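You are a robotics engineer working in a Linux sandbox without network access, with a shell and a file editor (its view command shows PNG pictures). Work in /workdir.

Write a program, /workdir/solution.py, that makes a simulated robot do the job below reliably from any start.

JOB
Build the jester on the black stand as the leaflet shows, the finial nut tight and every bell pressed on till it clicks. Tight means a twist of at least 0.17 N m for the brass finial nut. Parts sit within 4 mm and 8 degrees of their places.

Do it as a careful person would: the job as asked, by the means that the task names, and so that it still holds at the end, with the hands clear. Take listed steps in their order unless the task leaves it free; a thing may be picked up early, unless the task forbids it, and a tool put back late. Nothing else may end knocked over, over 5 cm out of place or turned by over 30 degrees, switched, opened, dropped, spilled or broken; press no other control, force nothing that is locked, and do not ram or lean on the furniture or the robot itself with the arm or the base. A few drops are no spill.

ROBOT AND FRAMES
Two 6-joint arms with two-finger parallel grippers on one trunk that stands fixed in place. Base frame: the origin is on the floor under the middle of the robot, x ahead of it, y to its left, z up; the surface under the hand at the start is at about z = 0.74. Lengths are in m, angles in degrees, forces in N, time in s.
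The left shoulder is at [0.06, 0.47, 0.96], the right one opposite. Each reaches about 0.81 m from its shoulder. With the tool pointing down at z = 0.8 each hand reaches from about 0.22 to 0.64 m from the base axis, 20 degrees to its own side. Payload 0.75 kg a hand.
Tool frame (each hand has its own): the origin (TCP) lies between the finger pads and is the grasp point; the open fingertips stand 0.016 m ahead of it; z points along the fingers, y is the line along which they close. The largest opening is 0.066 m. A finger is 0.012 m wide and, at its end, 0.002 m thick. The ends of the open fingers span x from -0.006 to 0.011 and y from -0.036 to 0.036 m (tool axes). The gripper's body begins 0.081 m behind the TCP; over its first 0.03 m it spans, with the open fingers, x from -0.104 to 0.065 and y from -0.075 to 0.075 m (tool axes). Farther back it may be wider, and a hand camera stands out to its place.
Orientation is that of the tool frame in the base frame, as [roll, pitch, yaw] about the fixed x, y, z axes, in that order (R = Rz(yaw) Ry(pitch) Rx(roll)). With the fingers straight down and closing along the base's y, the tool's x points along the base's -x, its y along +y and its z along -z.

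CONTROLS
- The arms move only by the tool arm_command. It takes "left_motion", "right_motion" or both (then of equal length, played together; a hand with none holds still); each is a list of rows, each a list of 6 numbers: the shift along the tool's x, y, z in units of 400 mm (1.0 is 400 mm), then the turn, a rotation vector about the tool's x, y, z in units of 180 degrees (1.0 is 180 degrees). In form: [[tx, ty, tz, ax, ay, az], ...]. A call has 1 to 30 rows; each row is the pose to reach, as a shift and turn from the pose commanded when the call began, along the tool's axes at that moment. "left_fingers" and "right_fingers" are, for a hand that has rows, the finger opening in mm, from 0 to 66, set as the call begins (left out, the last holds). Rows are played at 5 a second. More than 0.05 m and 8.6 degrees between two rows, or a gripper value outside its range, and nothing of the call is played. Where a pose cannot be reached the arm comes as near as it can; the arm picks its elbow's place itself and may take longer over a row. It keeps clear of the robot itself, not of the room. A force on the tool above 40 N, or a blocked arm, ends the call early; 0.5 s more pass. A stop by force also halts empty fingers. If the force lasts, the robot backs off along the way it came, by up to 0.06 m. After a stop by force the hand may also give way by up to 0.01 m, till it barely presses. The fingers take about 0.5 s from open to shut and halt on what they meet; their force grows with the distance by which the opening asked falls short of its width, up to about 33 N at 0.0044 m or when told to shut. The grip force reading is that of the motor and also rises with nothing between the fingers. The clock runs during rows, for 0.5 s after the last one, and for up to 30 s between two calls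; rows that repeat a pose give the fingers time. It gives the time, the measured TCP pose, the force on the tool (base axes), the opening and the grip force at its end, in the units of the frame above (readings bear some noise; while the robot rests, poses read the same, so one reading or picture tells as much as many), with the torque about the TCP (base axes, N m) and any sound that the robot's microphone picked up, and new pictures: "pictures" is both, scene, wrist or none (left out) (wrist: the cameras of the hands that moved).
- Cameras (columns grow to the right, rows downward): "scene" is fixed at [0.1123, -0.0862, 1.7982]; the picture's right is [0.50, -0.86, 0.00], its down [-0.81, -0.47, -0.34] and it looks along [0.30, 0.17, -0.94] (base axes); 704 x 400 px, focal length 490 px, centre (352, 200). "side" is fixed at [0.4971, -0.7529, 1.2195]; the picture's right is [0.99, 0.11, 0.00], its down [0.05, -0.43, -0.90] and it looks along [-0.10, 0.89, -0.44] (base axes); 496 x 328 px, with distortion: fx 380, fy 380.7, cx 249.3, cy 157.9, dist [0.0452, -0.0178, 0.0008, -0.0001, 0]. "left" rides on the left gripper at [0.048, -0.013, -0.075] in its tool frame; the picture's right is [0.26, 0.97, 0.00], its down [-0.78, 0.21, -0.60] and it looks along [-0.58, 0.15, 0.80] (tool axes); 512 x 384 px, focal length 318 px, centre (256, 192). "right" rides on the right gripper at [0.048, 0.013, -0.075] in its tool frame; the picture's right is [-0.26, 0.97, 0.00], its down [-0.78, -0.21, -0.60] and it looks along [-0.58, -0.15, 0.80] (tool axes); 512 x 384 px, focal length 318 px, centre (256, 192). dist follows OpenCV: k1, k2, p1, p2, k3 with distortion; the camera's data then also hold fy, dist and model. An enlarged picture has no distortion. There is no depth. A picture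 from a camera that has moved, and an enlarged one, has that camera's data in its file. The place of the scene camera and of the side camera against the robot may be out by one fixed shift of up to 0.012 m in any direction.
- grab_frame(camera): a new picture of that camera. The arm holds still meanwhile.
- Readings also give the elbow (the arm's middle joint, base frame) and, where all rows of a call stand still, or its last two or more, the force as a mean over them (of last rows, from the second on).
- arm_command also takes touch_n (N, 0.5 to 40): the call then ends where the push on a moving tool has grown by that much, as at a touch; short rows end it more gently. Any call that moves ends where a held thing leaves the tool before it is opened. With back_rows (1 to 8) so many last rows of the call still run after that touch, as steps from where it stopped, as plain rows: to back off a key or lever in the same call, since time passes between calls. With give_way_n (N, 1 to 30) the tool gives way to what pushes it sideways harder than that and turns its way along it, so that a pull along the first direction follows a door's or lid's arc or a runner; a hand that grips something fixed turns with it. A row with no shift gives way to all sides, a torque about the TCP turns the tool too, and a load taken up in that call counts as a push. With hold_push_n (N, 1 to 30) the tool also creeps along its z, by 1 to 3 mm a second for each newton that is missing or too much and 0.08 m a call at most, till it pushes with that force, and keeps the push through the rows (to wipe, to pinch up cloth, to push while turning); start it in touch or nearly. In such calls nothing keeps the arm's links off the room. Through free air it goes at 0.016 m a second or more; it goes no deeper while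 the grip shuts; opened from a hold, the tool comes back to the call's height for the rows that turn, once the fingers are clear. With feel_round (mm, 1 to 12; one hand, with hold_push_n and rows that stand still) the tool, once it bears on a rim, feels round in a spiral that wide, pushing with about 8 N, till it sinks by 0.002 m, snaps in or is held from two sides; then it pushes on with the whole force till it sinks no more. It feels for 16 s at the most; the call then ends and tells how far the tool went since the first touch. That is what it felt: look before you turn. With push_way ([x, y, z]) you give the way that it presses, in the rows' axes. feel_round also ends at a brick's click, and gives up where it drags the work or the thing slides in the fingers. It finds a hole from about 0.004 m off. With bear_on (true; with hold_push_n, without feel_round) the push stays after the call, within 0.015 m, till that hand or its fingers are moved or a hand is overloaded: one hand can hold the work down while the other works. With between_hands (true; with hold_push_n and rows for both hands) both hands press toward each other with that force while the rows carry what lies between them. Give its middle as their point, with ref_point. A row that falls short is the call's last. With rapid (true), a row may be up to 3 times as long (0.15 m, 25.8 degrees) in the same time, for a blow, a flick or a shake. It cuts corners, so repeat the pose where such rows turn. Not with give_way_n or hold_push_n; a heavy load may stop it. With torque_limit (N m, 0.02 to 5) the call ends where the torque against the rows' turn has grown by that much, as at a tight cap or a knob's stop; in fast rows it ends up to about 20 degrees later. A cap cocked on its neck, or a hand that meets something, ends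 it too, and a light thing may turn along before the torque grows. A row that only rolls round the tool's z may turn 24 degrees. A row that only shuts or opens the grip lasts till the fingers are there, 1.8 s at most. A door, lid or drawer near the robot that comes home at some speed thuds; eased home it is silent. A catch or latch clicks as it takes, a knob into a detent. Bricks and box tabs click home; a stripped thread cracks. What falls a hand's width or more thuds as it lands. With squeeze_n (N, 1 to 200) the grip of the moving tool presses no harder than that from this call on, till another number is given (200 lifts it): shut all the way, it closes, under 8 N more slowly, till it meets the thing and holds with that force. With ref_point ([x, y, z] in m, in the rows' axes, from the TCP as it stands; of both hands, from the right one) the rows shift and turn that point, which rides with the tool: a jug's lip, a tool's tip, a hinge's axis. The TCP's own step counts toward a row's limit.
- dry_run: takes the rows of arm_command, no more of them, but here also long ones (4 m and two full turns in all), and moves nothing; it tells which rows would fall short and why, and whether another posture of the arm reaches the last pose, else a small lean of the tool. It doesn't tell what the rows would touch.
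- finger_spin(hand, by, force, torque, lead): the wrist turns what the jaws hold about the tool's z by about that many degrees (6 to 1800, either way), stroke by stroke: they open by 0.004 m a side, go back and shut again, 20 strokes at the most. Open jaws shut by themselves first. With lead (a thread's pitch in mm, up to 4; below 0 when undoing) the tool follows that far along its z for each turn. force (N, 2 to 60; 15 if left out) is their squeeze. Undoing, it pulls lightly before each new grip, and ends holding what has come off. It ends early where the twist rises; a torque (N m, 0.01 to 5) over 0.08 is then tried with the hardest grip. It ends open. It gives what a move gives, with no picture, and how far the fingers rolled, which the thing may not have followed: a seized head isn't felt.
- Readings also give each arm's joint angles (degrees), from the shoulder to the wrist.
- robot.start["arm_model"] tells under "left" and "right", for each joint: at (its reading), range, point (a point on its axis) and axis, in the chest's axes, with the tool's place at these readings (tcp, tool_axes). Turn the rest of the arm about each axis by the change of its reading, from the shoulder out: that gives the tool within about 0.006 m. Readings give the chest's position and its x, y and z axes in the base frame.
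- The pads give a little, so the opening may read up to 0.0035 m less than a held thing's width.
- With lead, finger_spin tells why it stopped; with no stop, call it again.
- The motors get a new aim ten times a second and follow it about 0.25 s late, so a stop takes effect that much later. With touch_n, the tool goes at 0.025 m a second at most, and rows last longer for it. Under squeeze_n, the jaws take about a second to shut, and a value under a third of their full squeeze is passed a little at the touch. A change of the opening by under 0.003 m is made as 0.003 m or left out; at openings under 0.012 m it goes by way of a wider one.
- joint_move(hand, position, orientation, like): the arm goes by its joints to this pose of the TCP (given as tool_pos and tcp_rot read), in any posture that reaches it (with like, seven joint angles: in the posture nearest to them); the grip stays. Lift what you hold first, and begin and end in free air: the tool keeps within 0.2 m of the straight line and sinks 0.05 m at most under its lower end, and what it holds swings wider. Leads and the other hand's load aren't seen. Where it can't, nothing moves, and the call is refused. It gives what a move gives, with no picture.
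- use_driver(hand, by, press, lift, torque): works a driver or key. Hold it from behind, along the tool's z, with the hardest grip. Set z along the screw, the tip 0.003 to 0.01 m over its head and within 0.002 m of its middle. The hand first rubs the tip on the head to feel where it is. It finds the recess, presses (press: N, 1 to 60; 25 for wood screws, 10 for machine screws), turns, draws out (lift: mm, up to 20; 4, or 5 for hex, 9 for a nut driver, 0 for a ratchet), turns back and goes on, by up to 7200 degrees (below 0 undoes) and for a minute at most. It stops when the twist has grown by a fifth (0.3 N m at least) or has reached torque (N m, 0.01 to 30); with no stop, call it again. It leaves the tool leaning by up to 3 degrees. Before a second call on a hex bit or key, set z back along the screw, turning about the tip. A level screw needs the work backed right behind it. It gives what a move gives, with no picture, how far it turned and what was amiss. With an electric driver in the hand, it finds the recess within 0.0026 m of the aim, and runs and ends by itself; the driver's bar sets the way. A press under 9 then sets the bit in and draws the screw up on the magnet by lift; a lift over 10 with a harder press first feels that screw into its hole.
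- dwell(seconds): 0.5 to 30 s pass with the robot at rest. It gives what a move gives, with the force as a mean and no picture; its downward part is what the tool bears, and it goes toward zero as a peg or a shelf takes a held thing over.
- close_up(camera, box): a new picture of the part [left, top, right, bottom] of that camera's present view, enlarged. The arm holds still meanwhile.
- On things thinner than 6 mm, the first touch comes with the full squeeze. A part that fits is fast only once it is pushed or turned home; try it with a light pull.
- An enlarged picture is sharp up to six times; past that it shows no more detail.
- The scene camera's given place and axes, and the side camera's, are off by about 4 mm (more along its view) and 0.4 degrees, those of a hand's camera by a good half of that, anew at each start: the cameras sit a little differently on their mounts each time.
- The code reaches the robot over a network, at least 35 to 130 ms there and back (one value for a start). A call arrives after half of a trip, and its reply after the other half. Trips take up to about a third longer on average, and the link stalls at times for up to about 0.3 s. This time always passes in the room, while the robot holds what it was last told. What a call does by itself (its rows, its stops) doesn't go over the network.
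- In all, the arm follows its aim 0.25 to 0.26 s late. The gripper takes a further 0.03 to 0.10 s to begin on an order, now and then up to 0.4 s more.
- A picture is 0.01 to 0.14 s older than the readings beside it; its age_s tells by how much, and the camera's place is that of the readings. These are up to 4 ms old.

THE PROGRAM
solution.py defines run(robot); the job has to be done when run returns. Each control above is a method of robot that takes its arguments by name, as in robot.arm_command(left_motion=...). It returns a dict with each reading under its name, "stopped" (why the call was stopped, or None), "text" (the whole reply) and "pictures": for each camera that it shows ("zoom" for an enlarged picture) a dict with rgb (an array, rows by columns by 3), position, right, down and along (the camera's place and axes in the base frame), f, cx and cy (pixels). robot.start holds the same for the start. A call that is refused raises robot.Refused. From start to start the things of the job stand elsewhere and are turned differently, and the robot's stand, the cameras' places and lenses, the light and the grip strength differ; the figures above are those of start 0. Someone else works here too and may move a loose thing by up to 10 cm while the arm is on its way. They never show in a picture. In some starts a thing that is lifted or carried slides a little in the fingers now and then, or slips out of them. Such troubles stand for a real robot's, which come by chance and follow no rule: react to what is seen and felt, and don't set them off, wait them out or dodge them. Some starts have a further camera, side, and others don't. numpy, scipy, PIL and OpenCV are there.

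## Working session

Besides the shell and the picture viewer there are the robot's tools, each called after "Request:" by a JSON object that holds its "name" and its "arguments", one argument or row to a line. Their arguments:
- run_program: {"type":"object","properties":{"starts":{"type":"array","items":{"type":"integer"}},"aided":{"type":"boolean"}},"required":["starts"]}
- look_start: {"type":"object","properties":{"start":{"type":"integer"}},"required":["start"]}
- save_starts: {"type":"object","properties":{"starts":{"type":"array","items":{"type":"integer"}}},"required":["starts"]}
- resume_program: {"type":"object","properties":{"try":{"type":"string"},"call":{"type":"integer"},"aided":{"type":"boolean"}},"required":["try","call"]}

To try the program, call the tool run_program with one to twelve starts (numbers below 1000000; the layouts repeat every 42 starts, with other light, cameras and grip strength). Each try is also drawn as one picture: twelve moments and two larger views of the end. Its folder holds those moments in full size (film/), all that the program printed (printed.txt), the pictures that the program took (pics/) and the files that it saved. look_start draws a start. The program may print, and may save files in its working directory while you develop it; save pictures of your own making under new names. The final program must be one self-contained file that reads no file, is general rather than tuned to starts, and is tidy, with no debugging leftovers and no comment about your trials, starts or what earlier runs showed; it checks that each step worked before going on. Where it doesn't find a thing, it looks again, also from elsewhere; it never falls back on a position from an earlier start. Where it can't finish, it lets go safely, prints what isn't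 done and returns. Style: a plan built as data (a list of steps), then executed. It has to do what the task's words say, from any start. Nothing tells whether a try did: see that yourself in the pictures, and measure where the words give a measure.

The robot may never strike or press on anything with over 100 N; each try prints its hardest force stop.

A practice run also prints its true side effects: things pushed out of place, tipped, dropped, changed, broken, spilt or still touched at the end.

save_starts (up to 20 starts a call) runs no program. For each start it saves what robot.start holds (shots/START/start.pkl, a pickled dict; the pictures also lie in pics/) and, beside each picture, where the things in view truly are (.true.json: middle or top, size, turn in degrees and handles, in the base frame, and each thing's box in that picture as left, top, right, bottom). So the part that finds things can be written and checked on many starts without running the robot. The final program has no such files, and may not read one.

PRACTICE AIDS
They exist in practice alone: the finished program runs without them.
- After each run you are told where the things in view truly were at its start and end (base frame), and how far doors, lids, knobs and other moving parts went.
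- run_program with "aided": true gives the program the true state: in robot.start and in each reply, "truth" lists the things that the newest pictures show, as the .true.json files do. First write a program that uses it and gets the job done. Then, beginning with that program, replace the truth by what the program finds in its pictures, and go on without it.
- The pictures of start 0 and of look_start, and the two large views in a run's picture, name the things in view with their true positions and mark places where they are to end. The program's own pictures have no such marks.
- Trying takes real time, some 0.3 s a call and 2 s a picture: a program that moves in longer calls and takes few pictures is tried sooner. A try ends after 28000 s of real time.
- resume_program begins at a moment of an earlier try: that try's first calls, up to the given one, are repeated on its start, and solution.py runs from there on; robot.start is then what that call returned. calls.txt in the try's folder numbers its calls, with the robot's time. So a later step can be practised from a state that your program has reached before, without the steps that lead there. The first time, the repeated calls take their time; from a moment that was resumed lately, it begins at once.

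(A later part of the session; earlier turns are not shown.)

```bash
cd /workdir && wc -l src/* && cat src/i_handling.py
```

```text
   116 src/a_geometry.py
   303 src/b_shapes.py
   118 src/c_chain.py
   196 src/d_picture.py
   147 src/e_fit.py
   173 src/f_arm.py
   213 src/g_bench.py
   170 src/h_search.py
   162 src/i_handling.py
    92 src/j_survey.py
   149 src/k_hands.py
   262 src/l_fitting.py
   115 src/m_nut.py
   159 src/n_plan.py
  2375 total


# ---------------------------------------------------------------- choosing grasps

LIFT = 0.03
STAND_OFF = 0.045
LEAST_ROOM = 0.6 * MM
DETOUR = 5.


def backed(pose, distance):
    return pose @ shift(-np.multiply.outer(distance, Z))


def spins(count):
    return turn(Z, np.arange(count) * 2 * np.pi / count)


def cheapest(options):
    return min(options, key=lambda option: option[0])


def present_grasp(arm):
    width = np.array([arm.width + 2 * MM])
    return Grasps(inverse(arm.grip)[None], width, np.minimum(width + 7 * MM, FULLY_OPEN), np.zeros(1))


def rough_strain(arm, tools, grace=0.):
    """The strain of a stack of tool poses, quickly reckoned; infinite where the palm would be in the table."""
    strains = np.full(tools.shape[:-2], np.inf)
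    lowest = (tools[..., 2, :3] @ PALM.quads[:, 0].T).min(-1) + tools[..., 2, 3]
    wrists = origin(tools) - arm.chain.hand * tools[..., :3, 2] - arm.chain.shoulder
    possible = (lowest > TABLE_Z + 6 * MM) & (norm(wrists, axis=-1) < arm.chain.upper + arm.chain.fore + 0.03)
    if possible.any():
        strains[possible] = strain(arm.chain.joints(tools[possible], rounds=1), grace)
    return strains


class Holds:
    """How well an arm can hold a thing by each of some grasps, at any of some poses and lifted from there."""

    def __init__(self, bench, arm, thing, grasps, poses, rise):
        self.arm, self.rise, self.room = arm, rise, Room(bench, arm, bench.bodies(thing))
        self.grasps, self.poses = grasps, np.reshape(poses, (-1, 4, 4))
        tools = self.poses[:, None] @ grasps.frame
        self.grace = GRACE * (grasps is not thing.kind.grasps)
        self.strains = sum(rough_strain(arm, at, self.grace) / 2 for at in (tools, shift(rise * Z) @ tools))
        self.strains += bench.whims(len(grasps.cost))
        for side in FINGERS:
            n, k = np.nonzero(self.strains < np.inf)
            fingers = tools[n, k] @ shift(side * grasps.opening[k, None] / 2 * Y)
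            touching = self.room.room_for(carry(fingers, thinned(FINGERS[side].points, 8 * MM))) < LEAST_ROOM
            self.strains[n[touching], k[touching]] = np.inf
        self.costs = self.strains.min(0)
        self.cramps = {}

    def cramp(self, tool, grasp):
        """The cost of the nearness of other things to the hand; infinite if it would touch them."""
        lifts = shift(np.linspace(0, self.rise, int(self.rise / 0.015) + 2)[:, None] * Z) @ tool
        q = self.arm.chain.joints(np.r_[backed(tool, np.array([0, 0.01, 0.025, STAND_OFF])), lifts])
        room = self.room.clearance(q[:4], grasp.opening).min() if leeway(q).min() > -self.grace else 0
        if room > LEAST_ROOM:
            room = min(room, self.room.clearance(q[4:], grasp.width).min())
        return 0.2 + (3.5 * MM / room) ** 1.7 if room > LEAST_ROOM else np.inf

    def handiness(self, bench, thing, poses):
        """For each pose in which the thing might lie, about what it costs to bring it here from there."""
        totals = self.grasps.cost + self.costs
        some = np.argsort(totals)[:1500:1 + len(totals) // 1000]
        picks = Holds(bench, self.arm, thing, self.grasps[some], poses, LIFT)
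        return np.minimum((picks.strains + totals[some]).min(1), 15 + 3 * bench.dice.random(len(poses)))

    def best(self, k):
        """The least cost of holding by one grasp, and the pose for it."""
        best = np.inf, None
        for n in np.argsort(self.strains[:, k]):
            if self.strains[n, k] + 0.2 >= best[0]:
                break
            tool = self.poses[n] @ self.grasps.frame[k]
            key = tuple(np.round(tool.ravel(), 4))
            if key not in self.cramps:
                self.cramps[key] = self.cramp(tool, self.grasps[k])
            best = cheapest([best, (self.strains[n, k] + self.cramps[key], self.poses[n])])
        return best


def best_grasp(*holds, patience=300):
    """The cost of the grasp that suits all the holds best, and that grasp."""
    least = holds[0].grasps.cost + sum(hold.costs for hold in holds)
    best = np.inf, None
    for k in np.argsort(least)[:patience]:
        cost = least[k]
        if cost + 0.3 >= best[0]:
            break
        for hold in holds:
            cost = cost + hold.best(k)[0] - hold.costs[k] if cost < best[0] else np.inf
        best = cheapest([best, (cost, holds[0].grasps[k])])
    return best


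def open_place(room, y):
    """A point over the bench, low and near the robot, with space for both hands round it."""
    places = lattice(np.arange(0.3, 0.46, 0.03), [y], MAT_Z + np.arange(0.1, 0.3, 0.02))
    return places[np.argmin(places @ [1.5, 0, 1] - 3 * np.minimum(room.tree.query(places)[0], 0.11))]


class Meeting:
    """How well a thing held by each of some grasps can be passed in the air to the hand that is to seat it."""

    def __init__(self, bench, thing, grasps, puts):
        self.bench, self.thing, self.grasps, self.puts = bench, thing, grasps, puts
        self.taker, self.giver = puts.arm, bench.other(puts.arm)
        self.grace, self.margin = (GRACE, 3 * MM) if self.giver.held else (0, 6 * MM)
        places = [open_place(puts.room, y) for y in (-0.08, 0, 0.08)]
        turns = attitudes(thing.kind, 90) @ shift(-thing.kind.shape.middle)
        self.poses = (shift(places)[:, None] @ turns).reshape(-1, 4, 4)
        self.takes = []
        for k in np.argsort(puts.grasps.cost + puts.costs)[np.unique(np.geomspace(1, 600, 70).astype(int)) - 1]:
            take, cost = puts.grasps[k], puts.best(k)[0]
            if cost < np.inf:
                self.takes.append((cost + take.cost + rough_strain(self.taker, self.poses @ take.frame), take))
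        self.costs = np.full(len(grasps.cost), min((costs.min() for costs, _ in self.takes), default=np.inf) + 2)

    def best(self, k):
        """The least cost for one grasp of the giver's, the thing's pose at the meeting, and the taker's grasp."""
        given = self.grasps.frame[k]
        hand, strains = cKDTree(carry(given, HAND)), rough_strain(self.giver, self.poses @ given, self.grace)
        options = []
        for costs, take in self.takes:
            if norm(carry(given, FINGERTIP) - carry(take.frame, FINGERTIP)) > 9 * MM + self.margin:
                apart = hand.query(carry(take.frame, HAND), distance_upper_bound=0.02)[0].min()
                if apart > self.margin:
                    totals = costs + strains + 8 * MM / apart
                    options += [(totals[n], self.poses[n], take) for n in np.argsort(totals)[:4] if totals[n] < np.inf]
        for cost, pose, take in sorted(options, key=lambda option: option[0])[:12]:
            giving = self.giver.chain.joints(backed(pose @ given, np.array([0, STAND_OFF])))
            taking = self.taker.chain.joints(backed(pose @ take.frame, np.array([0, STAND_OFF])))
            others, offering = self.bench.bodies(self.thing), self.giver.bodies(giving[0])[2:]
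            if (min(leeway(giving).min(), leeway(taking).min()) > -self.grace
                    and self.puts.room.room_for(carry(pose, self.thing.kind.shape.skin)) > 4 * self.margin
                    and Room(self.bench, self.giver, others).clearance(giving, 0.03).min() > 4 * self.margin
                    and Room(self.bench, self.taker, others + offering).clearance(taking, 0.03).min() > 4 * self.margin):
                return cost, pose, take
        return np.inf, None, None


def resting_poses(bench, thing, arms):
    """Sets of poses for setting a thing down where the mat is free and the arms reach it, the best first."""
    shape = thing.kind.shape
    spots = carry(bench.mat, lattice(np.arange(-0.15, 0.151, 0.015), np.arange(-0.39, 0.391, 0.015), [0]))
    taken = cKDTree(np.concatenate([carry(pose, other.skin)[:, :2] for other, pose in bench.bodies(thing)]))
    room = (taken.query(spots[:, :2])[0] - shape.radius) * bench.on_mat(spots, 0.025 + shape.radius / 2)
    costs = 0.05 / np.clip(room, 1e-6, 0.08) + sum((norm(spots - arm.chain.shoulder, axis=1) / 0.6) ** 6 for arm in arms)
    steady = list(turn(X, np.array([90, -90] if thing.kind in HORNS else [0]) * DEG))
    as_it_lay, as_held = [frame(rotvec_of(thing.lay))], [frame(rotvec_of(thing.pose))]
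    for lifts, families in [([0, 3], [steady, as_it_lay])] * 2 + [([0, 6, 15, 25], [steady, as_it_lay, as_held])] * 3:
        spot = spots[costs.argmin()]
        costs[norm(spots - spot, axis=1) < 0.05] += 1
        for family, lift in itertools.product(families, lifts):
            turns = np.concatenate([spins(ROUND) @ attitude for attitude in family])
            low = swing(turns, shape.skin)[..., 2].min(-1) - lift * MM
            yield shift(spot - swing(turns, shape.middle) * [1, 1, 0] - low[:, None] * Z) @ turns
```

```bash
cd /workdir && cat src/k_hands.py
```

```text
# ---------------------------------------------------------------- taking, passing and setting down

PINCH = FINGERTIP - 4 * MM * Z
EXACT = 0.05 * MM


def close_on(bench, arm, thing, grasp, squeeze=200):
    """Takes a last look at a thing, brings the fingers round it and shuts them."""
    kind = thing.kind
    bench.make_way_for(arm)
    arm.fingers(grasp.opening)
    bench.travel(arm, arm.chain.joints(backed(thing.pose @ grasp.frame, STAND_OFF)))
    bench.sight_grid(arm)
    picture = bench.shoot(arm, thing.middle, kind.shape.radius + 8 * MM)
    metres, degrees = (1.5 * MM, 2.5) if bench.other(arm).held else ([1.5 * MM, 1.5 * MM, 0.3 * MM], [0.7, 0.7, 1.5])
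    seen = bench.refit(thing, free(metres, degrees, about=thing.middle - origin(thing.pose)), [picture])
    if seen.share < 0.45 * kind.clarity:
        raise Setback('the %s has moved' % kind.name)
    tool = seen.pose @ grasp.frame
    arm.glide(backed(tool, 0.03))
    arm.settle(backed(tool, 0.02), tool[:3, 2], within=0.6 * MM)
    arm.glide(tool, 3 * MM)
    if norm(carry(arm.pose, FINGERTIP) - carry(tool, FINGERTIP)) > 4 * MM:
        raise Setback('the fingers do not get round the %s' % kind.name)
    arm.fingers(0, 7, squeeze_n=squeeze)
    if arm.width < 0.8 * grasp.width - 3 * MM:
        raise Setback('the fingers missed the %s' % kind.name)
    grip = inverse(arm.pose) @ seen.pose
    arm.held, arm.grip = thing, shift(-carry(grip @ grasp.frame, PINCH)[1] * Y) @ grip


def fit_grip(bench, arm, pictures):
    """Finds out from pictures how the held thing sits in the fingers."""
    thing, kind = arm.held, arm.held.kind

    def refit(rotvec, scale):
        pivot = carry(arm.grip, kind.shape.middle) if kind in BELLS else PINCH
        pose = arm.pose @ frame(rotvec, pivot) @ shift(-pivot) @ arm.grip
        freedom = free([MM, 0.4 * MM, MM], [2, 3, 2], arm.pose, carry(arm.pose, pivot) - origin(pose))
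        return fit(kind.shape, pose, scale * freedom, pictures, bench.bodies(thing))

    seen = refit(0 * Z, 1)
    if kind in BELLS or seen.share < 0.9 * kind.clarity:
        other = max((refit(rotvec * DEG, 3) for rotvec in slips_of(kind)), key=lambda f: f.share * f.length)
        seen = other if other.share * other.length > 1.25 * seen.share * seen.length else seen
    if seen.share < 0.45 * kind.clarity:
        raise Setback('the %s is not made out in the fingers' % kind.name)
    thing.pose, arm.grip = seen.pose, inverse(arm.pose) @ seen.pose


def slips_of(kind):
    """The turns (degrees, tool axes) that a kind of thing may make between the fingers."""
    if kind in BELLS:
        return np.outer(range(-160, 161, 20), Y)
    return lattice([-20, 0, 20], range(-40, 41, 20), [-22, 0, 22]) if kind.lean > 90 else np.outer([-12, 0, 12], Y)


def check_grip(bench, arm):
    """Looks at the held thing; returns the picture."""
    picture = bench.shoot(arm, arm.held.middle, min(arm.held.kind.shape.radius + 12 * MM, 0.055))
    picture.slack = EXACT
    fit_grip(bench, arm, [picture])
    return picture


def pick_up(bench, arm, thing, grasp, squeeze=200):
    thing.lay, rise = thing.pose, lift_for(bench, thing)
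    close_on(bench, arm, thing, grasp, squeeze)
    arm.slide(rise * Z)
    arm.fingers(0, 2, squeeze_n=200)
    check_grip(bench, arm)


def lift_for(bench, thing):
    """How far a thing has to go straight up to be free."""
    post = carry(bench.those(STAND)[0].pose, POST_TOP * MM * Z) - origin(thing.pose)
    return max(LIFT, post[2] + 0.015) if norm(post[:2]) < 10 * MM else LIFT


def let_go(arm):
    arm.held = None
    arm.fingers(arm.width + 10 * MM)
    arm.glide(backed(arm.pose, STAND_OFF), 4 * MM)


def set_down(bench, arm, puts=None):
    """Sets the held thing down where it will be easy to take again, for these puts if any are given."""
    thing = arm.held
    for poses in resting_poses(bench, thing, [arm, puts.arm] if puts and thing.kind not in HORNS else bench.arms):
        holds = Holds(bench, arm, thing, present_grasp(arm), poses, LIFT)
        if holds.best(0)[0] < np.inf:
            holds.strains += puts.handiness(bench, thing, poses)[:, None] if puts else 0
            pose = holds.best(0)[1]
            tool = pose @ inverse(arm.grip)
            bench.make_way_for(arm)
            bench.travel(arm, arm.chain.joints(shift(LIFT * Z) @ tool))
            arm.settle(shift(8 * MM * Z) @ tool, -Z, within=1.5 * MM)
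            arm.glide(shift(-1.5 * MM * Z) @ tool, 2 * MM)
            return let_go(arm)
    raise Setback('there is no way to set the %s down' % thing.kind.name)


def hand_over(bench, giver, puts):
    thing, taker = giver.held, puts.arm
    cost, pose, grasp = Meeting(bench, thing, present_grasp(giver), puts).best(0)
    if cost == np.inf:
        raise Setback('the %s cannot be passed on as it is held' % thing.kind.name)
    bench.travel(giver, giver.chain.joints(pose @ inverse(giver.grip)))
    check_grip(bench, giver)
    close_on(bench, taker, thing, grasp)
    let_go(giver)
    check_grip(bench, taker)
    bench.park(giver)


def fetch(bench, thing, seats, rise, sight_seat):
    """Gets a thing into a hand that can seat it, by way of the other hand or the mat if need be; returns that arm."""
    kind = thing.kind
    for detour in DETOUR * np.array([1, 3, 20, 20]):
        inspect(bench, thing)
        picks = {arm: Holds(bench, arm, thing, kind.grasps, thing.pose, lift_for(bench, thing)) for arm in bench.arms}
        puts = {arm: Holds(bench, arm, thing, kind.grasps, seats, rise) for arm in bench.arms}
        put_cost, _, fitter = cheapest((*best_grasp(puts[arm]), arm) for arm in bench.arms)
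        if put_cost == np.inf:
            raise Setback('neither hand can bring the %s to its place' % kind.name)
        ways = [(*best_grasp(picks[arm], puts[arm]), arm, arm) for arm in bench.arms]
        reaches = list(picks.values())
        if cheapest(ways)[0] > DETOUR:
            for arm in bench.arms:
                giver = bench.other(arm)
                if kind in HORNS and picks[giver].costs.min() < np.inf:
                    meeting = Meeting(bench, thing, kind.grasps, puts[arm])
                    ways.append((*best_grasp(picks[giver], meeting, patience=50), giver, arm))
            reaches += [Holds(bench, arm, thing, kind.makeshifts, thing.pose, LIFT) for arm in bench.arms]
        cost, grasp, picker, arm = cheapest(ways)
        pick_cost, relay_grasp, relay_arm = cheapest((*best_grasp(holds), holds.arm) for holds in reaches)
        if cost < pick_cost + put_cost + detour:
            sight_seat(arm)
            pick_up(bench, picker, thing, grasp)
            if picker is not arm:
                hand_over(bench, picker, puts[arm])
            return arm
        if pick_cost == np.inf:
            raise Setback('neither hand can get hold of the %s' % kind.name)
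        pick_up(bench, relay_arm, thing, relay_grasp, 12)
        set_down(bench, relay_arm, puts[fitter])
    raise Setback('the %s does not come to lie handily' % kind.name)
```

```bash
cd /workdir && cat src/g_bench.py
```

```text
# ---------------------------------------------------------------- the bench: what is where, and free ways

class Room:
    """What one arm has to keep clear of."""

    def __init__(self, bench, arm, bodies=None):
        self.bench, self.arm = bench, arm
        bodies = bodies or bench.bodies(arm.held) + bench.other(arm).bodies()
        skins = np.concatenate([carry(pose, shape.skin) for shape, pose in bodies])
        self.tree = cKDTree(skins, balanced_tree=False, compact_nodes=False)

    def room_for(self, points):
        distances = self.tree.query(points, eps=0.15, distance_upper_bound=0.045)[0]
        return np.minimum(distances, points[..., 2] - self.bench.floor(points) + MM).min(-1)

    def clearance(self, q, width, laden=False):
        """The least distance between the arm and anything else, for each of a stack of postures."""
        margins = (0, 0, 8 * MM, 18 * MM)
        rooms = [self.room_for(carry(pose, shape.skin)) - margin
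                 for (shape, pose), margin in zip(self.arm.bodies(q, width), margins)]
        if laden and self.arm.held:
            load = thinned(self.arm.held.kind.shape.skin, 5 * MM)
            rooms.append(self.room_for(carry(self.arm.chain.tool(q) @ self.arm.grip, load)))
        return np.minimum(np.min(rooms, 0), 0.03)

    def route(self, goal):
        """A joint path to the goal that keeps well clear, except near its ends."""
        arm, chain, start, width = self.arm, self.arm.chain, self.arm.goal, self.arm.width
        ends = np.array([start, goal])
        end_rooms = self.clearance(ends, width, True) - 1.5 * MM

        def moved(q, level=0., drawn_in=0., back=0.):
            pose = chain.tool(q, true=False) @ shift(-back * Z)
            inward = unit((chain.shoulder - origin(pose)) * [1, 1, 0])
            lifted = shift(max(level - pose[2, 3], 0) * Z + drawn_in * inward) @ pose
            return np.clip(chain.read_joints(lifted), *JOINT_LIMITS)

        @functools.lru_cache(None)
        def is_free(a, b, margin):
            steps = arm.paced(np.array([a, b]), 0.015, 5 * DEG)
            for some in (steps[::-5], steps):
                travelled = abs((some[:, None] - ends) * [0.5, 0.5, 0.35, 0.15, 0.2, 0.03]).max(-1)
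                if (self.clearance(some, width, True) < np.minimum(margin, (end_rooms + 0.25 * travelled).min(1))).any():
                    return False
            return True

        for backs, margin in itertools.product([(0, 0), (0.1, 0.1), (0, 0.1), (0.1, 0)], (0.022, 0.008)):
            leaving, arriving = ([q] + [moved(q, back=back)] * (back > 0) for q, back in zip(ends, backs))
            for drawn_in, level in itertools.product((0, 0.08, 0.2), (0.83, 0.88, 0.94, 1, 1.06, 1.14)):
                up, first, last, down = (moved(leaving[-1], level), moved(leaving[-1], level, drawn_in),
                                         moved(arriving[-1], level, drawn_in), moved(arriving[-1], level))
                for middle in ([], [first], [last], [first, last], [up, first, last, down]):
                    path = leaving + middle + arriving[::-1]
                    if all(is_free(tuple(a), tuple(b), margin) for a, b in zip(path, path[1:])):
                        return path[1:]
        raise Setback('the %s arm has no free way' % arm.side)


class Bench:
    """The robot, and all that is known of the things before it."""

    def __init__(self, robot):
        self.robot = robot
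        self.arms = [Arm(robot, side) for side in ('left', 'right')]
        self.mat = np.eye(4)
        self.things, self.phantoms = [], []
        self.setbacks, self.dice = 0, np.random.default_rng(0)

    def whims(self, count):
        """Random costs that grow with the setbacks of the present job, so that a new try is made in a new way."""
        return 1.2 * self.setbacks * self.dice.random(count)

    def other(self, arm):
        return self.arms[arm is self.arms[0]]

    def nearest_arm(self, point):
        return min(self.arms, key=lambda arm: norm(point - arm.chain.shoulder))

    def those(self, kind):
        return [thing for thing in self.things if thing.kind is kind]

    def misses(self, kind):
        return len(self.those(kind)) < STOCK.count(kind)

    def is_taken(self, point, *without):
        return any(norm(thing.middle - point) < 9 * MM for thing in self.things if thing not in without)

    def forget(self, thing):
        self.things.remove(thing)
        self.phantoms.append(thing)
        raise Setback('the %s is not where it was' % thing.kind.name)

    def move(self, thing, pose):
        """Notes a thing's new pose; what is fitted on it goes along."""
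        for other in self.things:
            if other.host is thing:
                self.move(other, pose @ inverse(thing.pose) @ other.pose)
        thing.pose = pose

    def bodies(self, *without):
        return [thing.body for thing in self.things if thing not in without]

    def on_mat(self, points, margin=0.):
        return (abs(carry(inverse(self.mat), points)[..., :2]) < MAT_HALF - margin).all(-1)

    def floor(self, points):
        """The height of the arms' feet, of the robot's own bench, of the mat or of the table."""
        x, y = points[..., 0], abs(points[..., 1]) - self.arms[0].chain.shoulder[1]
        return np.select([(x < 0.16) & (abs(y) < 0.095), x < 0.185, self.on_mat(points, -2 * MM)],
                         [1., 0.835, MAT_Z], TABLE_Z)

    def travel(self, arm, goal, opening=None):
        arm.follow(Room(self, arm).route(goal), 0.03 if arm.held else 0.04)
        if opening and abs(opening - arm.width) > 3 * MM:
            arm.fingers(opening)
        arm.take_aim()

    def make_way_for(self, arm):
        if not self.other(arm).held:
            self.park(self.other(arm))

    def park(self, arm):
        posture = np.array([np.copysign(35, arm.chain.shoulder[1]), -20, 105, 0, 85, 0]) * DEG
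        if abs(arm.goal - posture).max() > 5 * DEG:
            self.travel(arm, posture)

    def shoot(self, arm, point=None, radius=None):
        """A picture from the hand's camera, enlarged to so much round a point if one is given."""
        chain = arm.chain
        if point is None:
            reply = self.robot.grab_frame(camera=arm.side)
        else:
            whole = Picture(self.robot.start['pictures'][arm.side], arm.pose @ chain.lens)
            half = np.clip(radius * whole.focal / norm(point - origin(whole.pose)) / whole.size[1], 1 / 12, 0.5)
            half = np.round(half * 128) / 128 * whole.size
            middle = np.clip(np.round(whole.project(point)), half, whole.size - half)
            box = np.r_[middle - half, middle + half].astype(int).tolist()
            reply = self.robot.close_up(camera=arm.side, box=box)
        data = reply['pictures'][arm.side if point is None else 'zoom']
        arm.heard += str(reply.get('heard', ''))
        arm.q = chain.read_joints(stated_pose(data) @ inverse(chain.mount))
        picture = Picture(data, arm.pose @ chain.lens, arm.gain)
        picture.hands = arm.bodies()[:2] + self.other(arm).bodies()
        return picture

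    def sight_grid(self, arm):
        """Takes a whole picture and improves the arm's calibration by the grid in it."""
        chain, picture = arm.chain, self.shoot(arm)
        slope = chain.predict(arm.q)[1]
        expected = slope @ chain.covariance @ slope.T + READING_NOISE
        seen = locate_on_grid(picture, self.mat, expected)
        if seen:
            off = gap(picture.pose, seen[0])
            if off @ np.linalg.solve(expected + seen[1], off) < 150:
                arm.sightings.append((arm.q, *seen))
                chain.calibrate(arm.sightings)
                picture.pose = arm.pose @ chain.lens
        return picture

    def overlook(self, arm, point, roll, height=0.33):
        """Brings the camera high over a point, as nearly as it can, the wrist rolled so far."""
        heading, tilt = lattice(range(-180, 180, 15), range(0, 41, 5)).T * DEG
        poses = tool_axes(heading + azimuth(point - arm.chain.shoulder), tilt, heading + roll)
        cameras = poses @ arm.chain.lens
        sights = swing(cameras, unit([0, -0.1, 1]))
        q = arm.chain.joints(shift(point + sights * height / sights[:, 2:] - origin(cameras)) @ poses)
        self.travel(arm, q[np.argmin(strain(q) + (np.arccos(-sights[:, 2]) / (20 * DEG)) ** 2)], FULLY_OPEN)

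    def vantages(self, arm, point, distance, way):
        """Postures from which the camera looks at a point, the best for looking along the way first."""
        heading, tilt, roll = lattice(range(-180, 180, 20), range(0, 61, 10), range(-135, 181, 45)).T * DEG
        poses = tool_axes(heading + azimuth(point - arm.chain.shoulder), tilt, roll)
        sight = distance * unit([0, -0.33, 1])
        poses = shift(point - carry(poses @ arm.chain.lens, sight)) @ poses
        q = arm.chain.joints(poses)
        astray = np.arccos(np.clip(swing(poses @ arm.chain.lens, unit(sight)) @ unit(way), -1, 1))
        costs = strain(q) + (astray / (18 * DEG)) ** 2 + 0.1 * norm(q - arm.goal, axis=1) + self.whims(len(q))
        order = np.argsort(costs)[:min(60, np.isfinite(costs).sum())]
        return q[order], costs[order]

    def view(self, arm, thing, way, point, radius):
        """Brings the camera to where it sees so much of a thing round a point; takes a whole picture."""
        probes = carry(thing.pose, thing.kind.shape.skin)
        probes = probes[norm(probes - point, axis=1) < radius]
        probes = probes[::len(probes) // 40 + 1]
        room, margin, options = Room(self, arm), 0.028 if self.other(arm).held else 0.012, []
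        screens = self.bodies(thing) + self.other(arm).bodies()
        for farther in (0, 0.05, 0.11):
            for q, cost in zip(*self.vantages(arm, point, 0.14 + radius + farther, way)):
                cost += 12 * farther
                if options and cost > min(option[0] for option in options):
                    break
                if room.clearance(q, FULLY_OPEN) > margin:
                    camera = Picture(self.robot.start['pictures'][arm.side], arm.chain.predict(q)[0])
                    depths = nearest_faces(camera, screens, camera.project(probes))[0]
                    options.append((cost + 15 * np.mean(depths < carry(inverse(camera.pose), probes)[:, 2] - 0.01), q))
        if not options:
            raise Setback('the %s camera cannot get a view of the %s' % (arm.side, thing.kind.name))
        self.travel(arm, min(options, key=lambda option: option[0])[1], FULLY_OPEN)
        return self.sight_grid(arm)

    def views(self, arm, thing, tilt=35, point=None, radius=None):
        """The whole and the close pictures of a thing from two sides."""
        point = thing.middle if point is None else point
        radius = radius or thing.kind.shape.radius + 10 * MM
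        self.make_way_for(arm)
        ways = swing(tool_axes(azimuth(point - arm.chain.shoulder) + np.array([-48, 48]) * DEG, tilt * DEG), Z)
        return tuple(zip(*[(self.view(arm, thing, way, point, radius), self.shoot(arm, point, radius)) for way in ways]))

    def refit(self, thing, freedom, pictures):
        return fit(*thing.body, freedom, pictures, self.bodies(thing))
```

```bash
cd /workdir && cat src/l_fitting.py src/m_nut.py
```

```text
# ---------------------------------------------------------------- measuring what is built

def follow_host(bench, host, pictures):
    """Notes where whole pictures show a built thing; tells whether they do."""
    tilt = 0 if host.kind is STAND else 2
    freedom = free([2.5 * MM, 2.5 * MM, tilt * MM], [tilt, tilt, 2 * tilt], about=host.middle - origin(host.pose))
    seen = bench.refit(host, freedom, pictures)
    if seen.share > 0.45 * host.kind.clarity:
        bench.move(host, seen.pose)
    return seen.share > 0.45 * host.kind.clarity


def follow_stand(bench, pictures):
    """Finds the stand with all that is on it in whole pictures, going out from where it was."""
    stand = bench.those(STAND)[0]
    before, steps = stand.pose, np.arange(-8, 9) * 13 * MM
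    base = next((ruff for ruff in bench.those(RUFF) if ruff.host), stand)

    def refit(pose):
        bench.move(stand, pose)
        for _ in range(2):
            seen = bench.refit(base, free([4 * MM, 4 * MM, 0], [0, 0, 6 * (base is not stand)]), pictures)
            bench.move(stand, seen.pose @ inverse(base.pose) @ stand.pose)
        return -seen.share, stand.pose

    for step in sorted(lattice(steps, steps, [0]), key=norm):
        yaws = range(-45, 45, 15) if base is not stand and norm(step) < 0.02 else [0]
        lack, pose = cheapest(refit(shift(step) @ before @ turn(Z, yaw * DEG)) for yaw in yaws)
        if -lack > 0.5 * base.kind.clarity:
            bench.move(stand, pose)
            return follow_face(bench, pictures)
    bench.move(stand, before)


def follow_face(bench, pictures):
    """Settles by the head's white half, if that is on, which of its four ways the stand is turned."""
    stand, lights, whites = bench.those(STAND)[0], [], []
    for head, picture in itertools.product([head for head in bench.those(HEAD) if head.host], pictures):
        uv = picture.pixels(4)
        faces = np.array([nearest_faces(picture, [(HEAD.shape, pose)], uv) for pose in head.pose @ spins(4)])
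        seen = faces[0, 0] < nearest_faces(picture, bench.bodies(head) + picture.hands, uv)[0]
        lights.extend(sample(picture.rgb, uv).min(1)[seen])
        whites.extend(faces[:, 1, seen].T == WHITE)
    if lights:
        bench.move(stand, stand.pose @ spins(4)[np.argmax((lights - np.mean(lights)) @ whites)])


def sight_host(bench, arm, host, mouth):
    """Measures where a built thing is, above all round its point that is to take the next one."""
    kind = host.kind
    for _ in range(2):
        point = carry(host.pose, mouth)
        whole, close = bench.views(arm, host, 42, point, 0.03 if kind is STAND else 0.022)
        if not follow_host(bench, host, whole):
            follow_stand(bench, whole)
        if norm(carry(host.pose, mouth) - point) < 8 * MM:
            break
    freedom = free([1.2 * MM, 1.2 * MM, 0.7 * MM], [0, 0, 6 if kind is STAND else 2])
    starts = host.pose @ turn(Z, np.arange(-45, 45, 15) * DEG) if kind is STAND else [host.pose]
    seen = max((fit(kind.shape, pose, freedom, close, bench.bodies(host)) for pose in starts), key=lambda f: f.length)
    if seen.share < 0.4 * kind.clarity:
        raise Setback('the %s is not where it was' % kind.name)
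    bench.move(host, seen.pose)


def is_seated(bench, arm, thing, host, seat):
    """Looks whether a thing is on its seat; notes its pose if it is near."""
    thing.pose = host.pose @ seat
    whole, close = bench.views(arm, thing, 45)
    follow_host(bench, host, whole)
    thing.pose = seat = host.pose @ seat
    seen = bench.refit(thing, free([1.5 * MM, 1.5 * MM, 3 * MM], 3, about=thing.middle - origin(seat)), close)
    off = gap(seat, seen.pose) * np.r_[[1] * 5, thing.kind.symmetry != ROUND]
    thing.pose = seen.pose
    return seen.share > 0.45 * thing.kind.clarity and norm(off[:3]) < 3.5 * MM and norm(off[3:]) < 10 * DEG


# ---------------------------------------------------------------- fitting things on

HOVER = 0.012
WRIGGLES = np.array([4 * Z, -4 * Z, 3 * X, 3 * Y, -3 * X, -3 * Y, 8 * Z, -8 * Z]) * DEG


def align(bench, picture, thing):
    """Shifts a picture's camera so that it shows a thing where that is known to be; tells whether it shows it."""
    picture.slack = EXACT
    seen = bench.refit(thing, free([2 * MM, 2 * MM, 0], 0, picture.pose), [picture])
    picture.pose = shift(origin(thing.pose - seen.pose)) @ picture.pose
    return seen.share > 0.5 * thing.kind.clarity and seen.length > 0.015


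class Guide:
    """Moves a held thing along the vertical through its seat; heights count from there."""

    def __init__(self, bench, arm, place, host):
        self.bench, self.arm, self.thing, self.place, self.host = bench, arm, arm.held, place, host
        self.offset, self.twist = np.zeros(3), np.zeros(3)
        self.turn = self.first_grip = self.witness = None
        arm.heard = ''

    @property
    def seat(self):
        return self.host.pose @ self.turn

    @property
    def point(self):
        return carry(self.arm.grip, self.place.tip)

    @property
    def miss(self):
        return carry(self.arm.pose, self.point) - carry(self.seat, self.place.tip)

    @property
    def height(self):
        return self.miss[2]

    @property
    def is_deep(self):
        """Whether the thing is so far on that it may be let go."""
        return self.arm.clicked or self.height < min(self.place.entry - 8 * MM, 0.03)

    @property
    def slip(self):
        """How far the thing has tipped in the fingers since it was lined up."""
        return norm(self.arm.grip[:3, 2] - self.first_grip[:3, 2])

    def tool(self, height):
        tip = nudged(self.seat @ shift(self.place.tip), np.r_[self.offset + height * Z, self.twist])
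        return tip @ shift(-self.place.tip) @ inverse(self.arm.grip)

    def line_up(self):
        """Brings the thing over its seat, and for a small seat the other hand's camera beside it."""
        bench, arm, place, host = self.bench, self.arm, self.place, self.host
        cost, seat = Holds(bench, arm, self.thing, present_grasp(arm), host.pose @ place.turns, place.rise).best(0)
        if cost == np.inf or self.thing.kind in BELLS and arm.grip[2, 2] > -0.5:
            raise Setback('the %s cannot be seated as it is held' % self.thing.kind.name)
        self.turn, self.first_grip, self.witness = inverse(host.pose) @ seat, arm.grip, None
        bench.make_way_for(arm)
        bench.travel(arm, arm.chain.joints(self.tool(place.rise)))
        arm.settle(self.tool(place.entry + HOVER), -Z, self.point, 0.8 * MM)
        if host.kind is not STAND:
            other, mouth = bench.other(arm), carry(host.pose, place.mouth)
            across = unit(np.cross(Z, mouth - origin(arm.pose @ arm.chain.lens)))
            with contextlib.suppress(Setback):
                bench.view(other, host, across * np.sign(across @ (mouth - other.chain.shoulder)) - 0.6 * Z, mouth, 0.012)
                self.witness = other
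        self.take_bearings()

    def take_bearings(self):
        """Sees how the thing sits in the fingers, and just where its seat is from there."""
        bench, arm, host = self.bench, self.arm, self.host
        mouth, held = carry(host.pose, self.place.mouth), check_grip(bench, arm)
        pictures = [bench.shoot(arm) if host.kind is STAND else bench.shoot(arm, mouth, 0.022)]
        pictures[0].slack = EXACT
        side = self.witness and bench.shoot(self.witness, mouth + HOVER * Z, 0.03)
        if side and align(bench, side, self.thing):
            side.slack = MM
            fit_grip(bench, arm, [held, side])
            pictures += [side] * int(align(bench, side, self.thing))
        seen = bench.refit(host, free(1.2 * MM, [0, 0, 1]), pictures)
        if seen.share > 0.5 * host.kind.clarity and host.kind is not STAND:
            bench.move(host, seen.pose)
        elif seen.share < 0.25 * host.kind.clarity and seen.length > 0.05 * seen.share:
            raise Setback('the %s has moved' % host.kind.name)

    def press(self, force):
        self.arm.exert(self.arm.q, self.point, np.outer([-force] * 3, Z))

    def wriggle(self):
        """Turns the caught thing this way and that under a push; stays at a turn that lets it sink, if one does."""
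        arm, height, twist = self.arm, self.height, self.twist
        self.offset = self.miss * [1, 1, 0]
        for self.twist in np.r_[twist + WRIGGLES, [twist]]:
            arm.play(arm.led(arm.line(self.tool(height)), arm.load(self.point, -8 * Z)))
            if self.height < height - 2 * MM:
                return True
        return False

    def urge(self, goal, forces):
        for force in forces:
            self.press(force)
            if self.height < goal + 1.4 * MM or self.arm.clicked:
                return True
        return False

    def sink(self, height, stride):
        """Goes down stride by stride, pressing and wriggling where the thing hangs back; False if it is held up."""
        goal = self.height
        while goal > height:
            goal = max(height, min(goal, self.height) - stride)
            self.arm.glide(self.tool(goal), max(2 * MM, stride / 5))
            if self.height > goal + 2.5 * MM and not self.urge(goal, (6, 11)):
                caught = self.height < self.place.entry - 4 * MM
                if caught and self.wriggle():
                    goal = self.height
                elif not (self.is_deep and self.urge(goal, (18, 25))):
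                    return False
        return True

    def lift(self):
        self.arm.ease()
        self.arm.slide((self.place.entry + HOVER - self.height) * Z, 3 * MM)
        self.arm.take_aim()
        self.twist = np.zeros(3)
        self.take_bearings()
        if self.slip > 8 * DEG:
            self.line_up()

    def enter(self):
        """Gets the thing started: where it lands on the rim, it is lifted and tried at the next likeliest place."""
        entry, places = self.place.entry, lattice(*[np.arange(-4, 4.1, 0.25) * MM] * 2, [0])
        belief = np.exp(-dot(places, places) / (2 * (1.3 * MM) ** 2))
        for _ in range(9):
            self.offset = places[belief.argmax()]
            self.arm.settle(self.tool(entry + 4 * MM), -Z, self.point)
            if self.sink(max(0, entry - 22 * MM), 10 * MM if entry < 8 * MM else 7 * MM) or self.is_deep:
                return
            for tried in (self.offset, self.miss):
                belief *= 1 - 0.65 * np.exp(-(norm((places - tried)[:, :2], axis=1) / (1.1 * MM)) ** 4)
            self.lift()
        raise Setback('the %s does not go on' % self.thing.kind.name)


def slide_home(guide):
    guide.enter()
    if not guide.sink(0, 15 * MM) and not guide.is_deep:
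        raise Setback('the %s jams' % guide.thing.kind.name)
    for force in (6, 12):
        guide.press(force)


def press_bell(guide, hardest):
    """Presses ever harder, toward the host's own seat and tipping along with it, till the bell clicks or rolls."""
    arm, start = guide.arm, guide.arm.pose
    pinch = carry(start, PINCH)
    lever = pinch - origin(guide.host.pose)
    way = -Z - 0.5 * unit(lever)[2] * unit(lever * [1, 1, 0])
    for force, rocking in [(force, 0) for force in range(7, hardest + 1, 3)] + [(hardest - 2, 4)]:
        moved = carry(arm.pose, PINCH) - pinch
        tool = frame(np.cross(lever, moved) / dot(lever, lever), pinch + moved * Z) @ shift(-pinch) @ start
        sideways = np.r_[ring_of(rocking, 8 if rocking else 1), np.zeros((2, 2))] @ [X, Y]
        arm.exert(arm.chain.joints(tool), PINCH, force * way + sideways)
        if not arm.clicked and force > 7:
            check_grip(guide.bench, arm)
        if arm.clicked or guide.slip > 16 * DEG:
            return


def click_on(guide):
    """Presses a bell on once the cameras show it square on its pin."""
    for attempt in range(6):
        guide.enter()
        if not guide.arm.clicked:
            guide.take_bearings()
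            if norm(guide.miss[:2]) < (1.3 + 0.4 * attempt) * MM and guide.slip < 10 * DEG:
                press_bell(guide, 19 + 3 * min(attempt, 2))
        if guide.arm.clicked:
            return
        guide.lift()
    raise Setback('the %s does not click' % guide.thing.kind.name)


# ---------------------------------------------------------------- the nut

LEAD = 1 * MM / (2 * np.pi)
TIGHT, AMPLY_TIGHT = 0.19, 0.25
TURNING_GRASPS = round_grasps(25, 9.5, 4.5, [0])[0]


class Turner:
    """Turns the nut about the post's axis in strokes, the hand leaning if it cannot stand upright there."""

    def __init__(self, bench, arm):
        self.bench, self.arm = bench, arm
        (self.stand,), (self.crown,), (self.nut,) = map(bench.those, (STAND, CROWN, NUT))
        room, angles, options = Room(bench, arm, bench.bodies(self.nut)), np.arange(0, -720, -7.5) * DEG, []
        for grasp in TURNING_GRASPS:
            lean = abs(grasp.frame[0, 2])
            self.grasp = shift(-grasp.frame[0, 3] * (lean < 0.01) * X) @ grasp.frame
            q = self.joints(angles)
            costs = np.where((leeway(q) > 4 * DEG) & (room.clearance(q, grasp.opening) > MM), strain(q), np.inf)
            for count in (25, 19, 14, 10, 7):
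                means = np.lib.stride_tricks.sliding_window_view(costs, count).mean(1)
                options.append((0.5 * means.min() + 4 * lean + 30 / count, self.grasp, angles[means.argmin():][:count]))
        self.cost, self.grasp, self.angles = cheapest(options)

    def tools(self, angles, heights=0.):
        return shift(origin(self.nut.pose) + np.multiply.outer(heights, Z)) @ turn(Z, angles) @ self.grasp

    def joints(self, angles, heights=0.):
        return self.arm.chain.joints(self.tools(angles, heights), rounds=5)

    def look(self):
        """Sees where the crown is now; returns the nut's height over it, and how far the crown has turned."""
        bench, crown, nut = self.bench, self.crown, self.nut
        pictures = [bench.shoot(self.arm, origin(nut.pose), 0.036)]
        seen = max((fit(CROWN.shape, pose, free([1.2 * MM, 1.2 * MM, 0], [0, 0, 3]), pictures, bench.bodies(crown))
                    for pose in crown.pose @ turn(Z, np.arange(10, -50, -5) * DEG)), key=lambda f: f.share)
        if seen.share < 0.45 * CROWN.clarity:
            raise Setback('the crown is not where it was')
        turned = -gap(crown.pose, seen.pose)[5]
        bench.move(self.stand, seen.pose @ inverse(crown.pose) @ self.stand.pose)
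        nut.pose = shift(np.r_[crown.pose[:2, 3], nut.pose[2, 3]])
        nut.pose = bench.refit(nut, free([0, 0, 0.6 * MM], 0), pictures).pose
        return nut.pose[2, 3] - crown.pose[2, 3] - CROWN_HOLE[2] * MM, turned

    def grip(self):
        self.arm.settle(self.tools(self.angles[0]), -Z, within=0.6 * MM)
        self.arm.fingers(0, 5)
        if self.arm.width < 18 * MM:
            raise Setback('the fingers missed the nut')

    def turn(self, angles, push):
        """Turns on, bearing down so that the stand stays; returns the motors' twist, their friction included."""
        arm, angles = self.arm, np.atleast_1d(angles)
        arm.play(arm.led(self.joints(angles, LEAD * (angles - self.angles[0])), arm.load(PINCH, -push * Z)))
        return -arm.wrench @ gap(*arm.chain.tool(self.joints(angles[-1] - np.array([0, DEG])), true=False)) / DEG

    def release(self):
        self.arm.ease()
        self.arm.fingers(TURNING_GRASPS.opening[0], 2)

    def turn_back(self, angle):
        self.arm.play(self.arm.led(self.joints(np.r_[angle, self.angles[self.angles >= angle][::-1]], MM)))
        self.arm.take_aim()

    def run_down(self):
        """Turns in long strokes till the nut is nearly down; returns how far it still has to go."""
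        for _ in range(int(10 * MM / LEAD / np.ptp(self.angles))):
            height, turned = self.look()
            angles = self.angles[LEAD * (self.angles[0] - self.angles) < height - 0.5 * MM]
            if len(angles) < 7 or turned > 15 * DEG:
                return height
            self.grip()
            self.turn(angles, 4)
            self.release()
            self.turn_back(angles[-1])
        raise Setback('the nut does not go down')

    def feel(self, push, enough):
        """Makes a short stroke step by step, till the twist is enough; returns the twists."""
        twists = []
        for angle in np.linspace(*self.angles[[0, 6]], 16)[1:]:
            twists.append(self.turn(angle, push))
            if len(twists) > 5 and np.median(twists[-3:]) > enough:
                break
        self.release()
        self.turn_back(angle)
        return twists

    def tighten(self, height):
        """Turns with the hardest grip till the twist is ample, or the fingers slip on the seated nut."""
        idle, to_go = np.median(self.feel(0, np.inf)), height + 0.6 * MM
        while to_go > 0:
            self.grip()
            twist = median_filter(self.feel(7, idle + AMPLY_TIGHT), 3, mode='constant').max() - idle
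            height, turned = self.look()
            to_go -= LEAD * 45 * DEG
            if twist > TIGHT:
                break
        print('The nut is tight with %.2f N m' % twist)


def screw_tight(bench, place, crown):
    turner = min((Turner(bench, arm) for arm in bench.arms), key=lambda turner: turner.cost)
    if turner.cost == np.inf:
        raise Setback('neither hand has room to turn the nut')
    arm = turner.arm
    sight_host(bench, arm, crown, origin(place.seat))
    tool = turner.tools(turner.angles[0])
    bench.travel(arm, arm.chain.joints(backed(tool, STAND_OFF)), TURNING_GRASPS.opening[0])
    arm.glide(backed(tool, 3 * MM))
    turner.tighten(turner.run_down())
    let_go(arm)
    follow_stand(bench, bench.views(arm, bench.those(HEAD)[0], 45, radius=0.07)[0])
```

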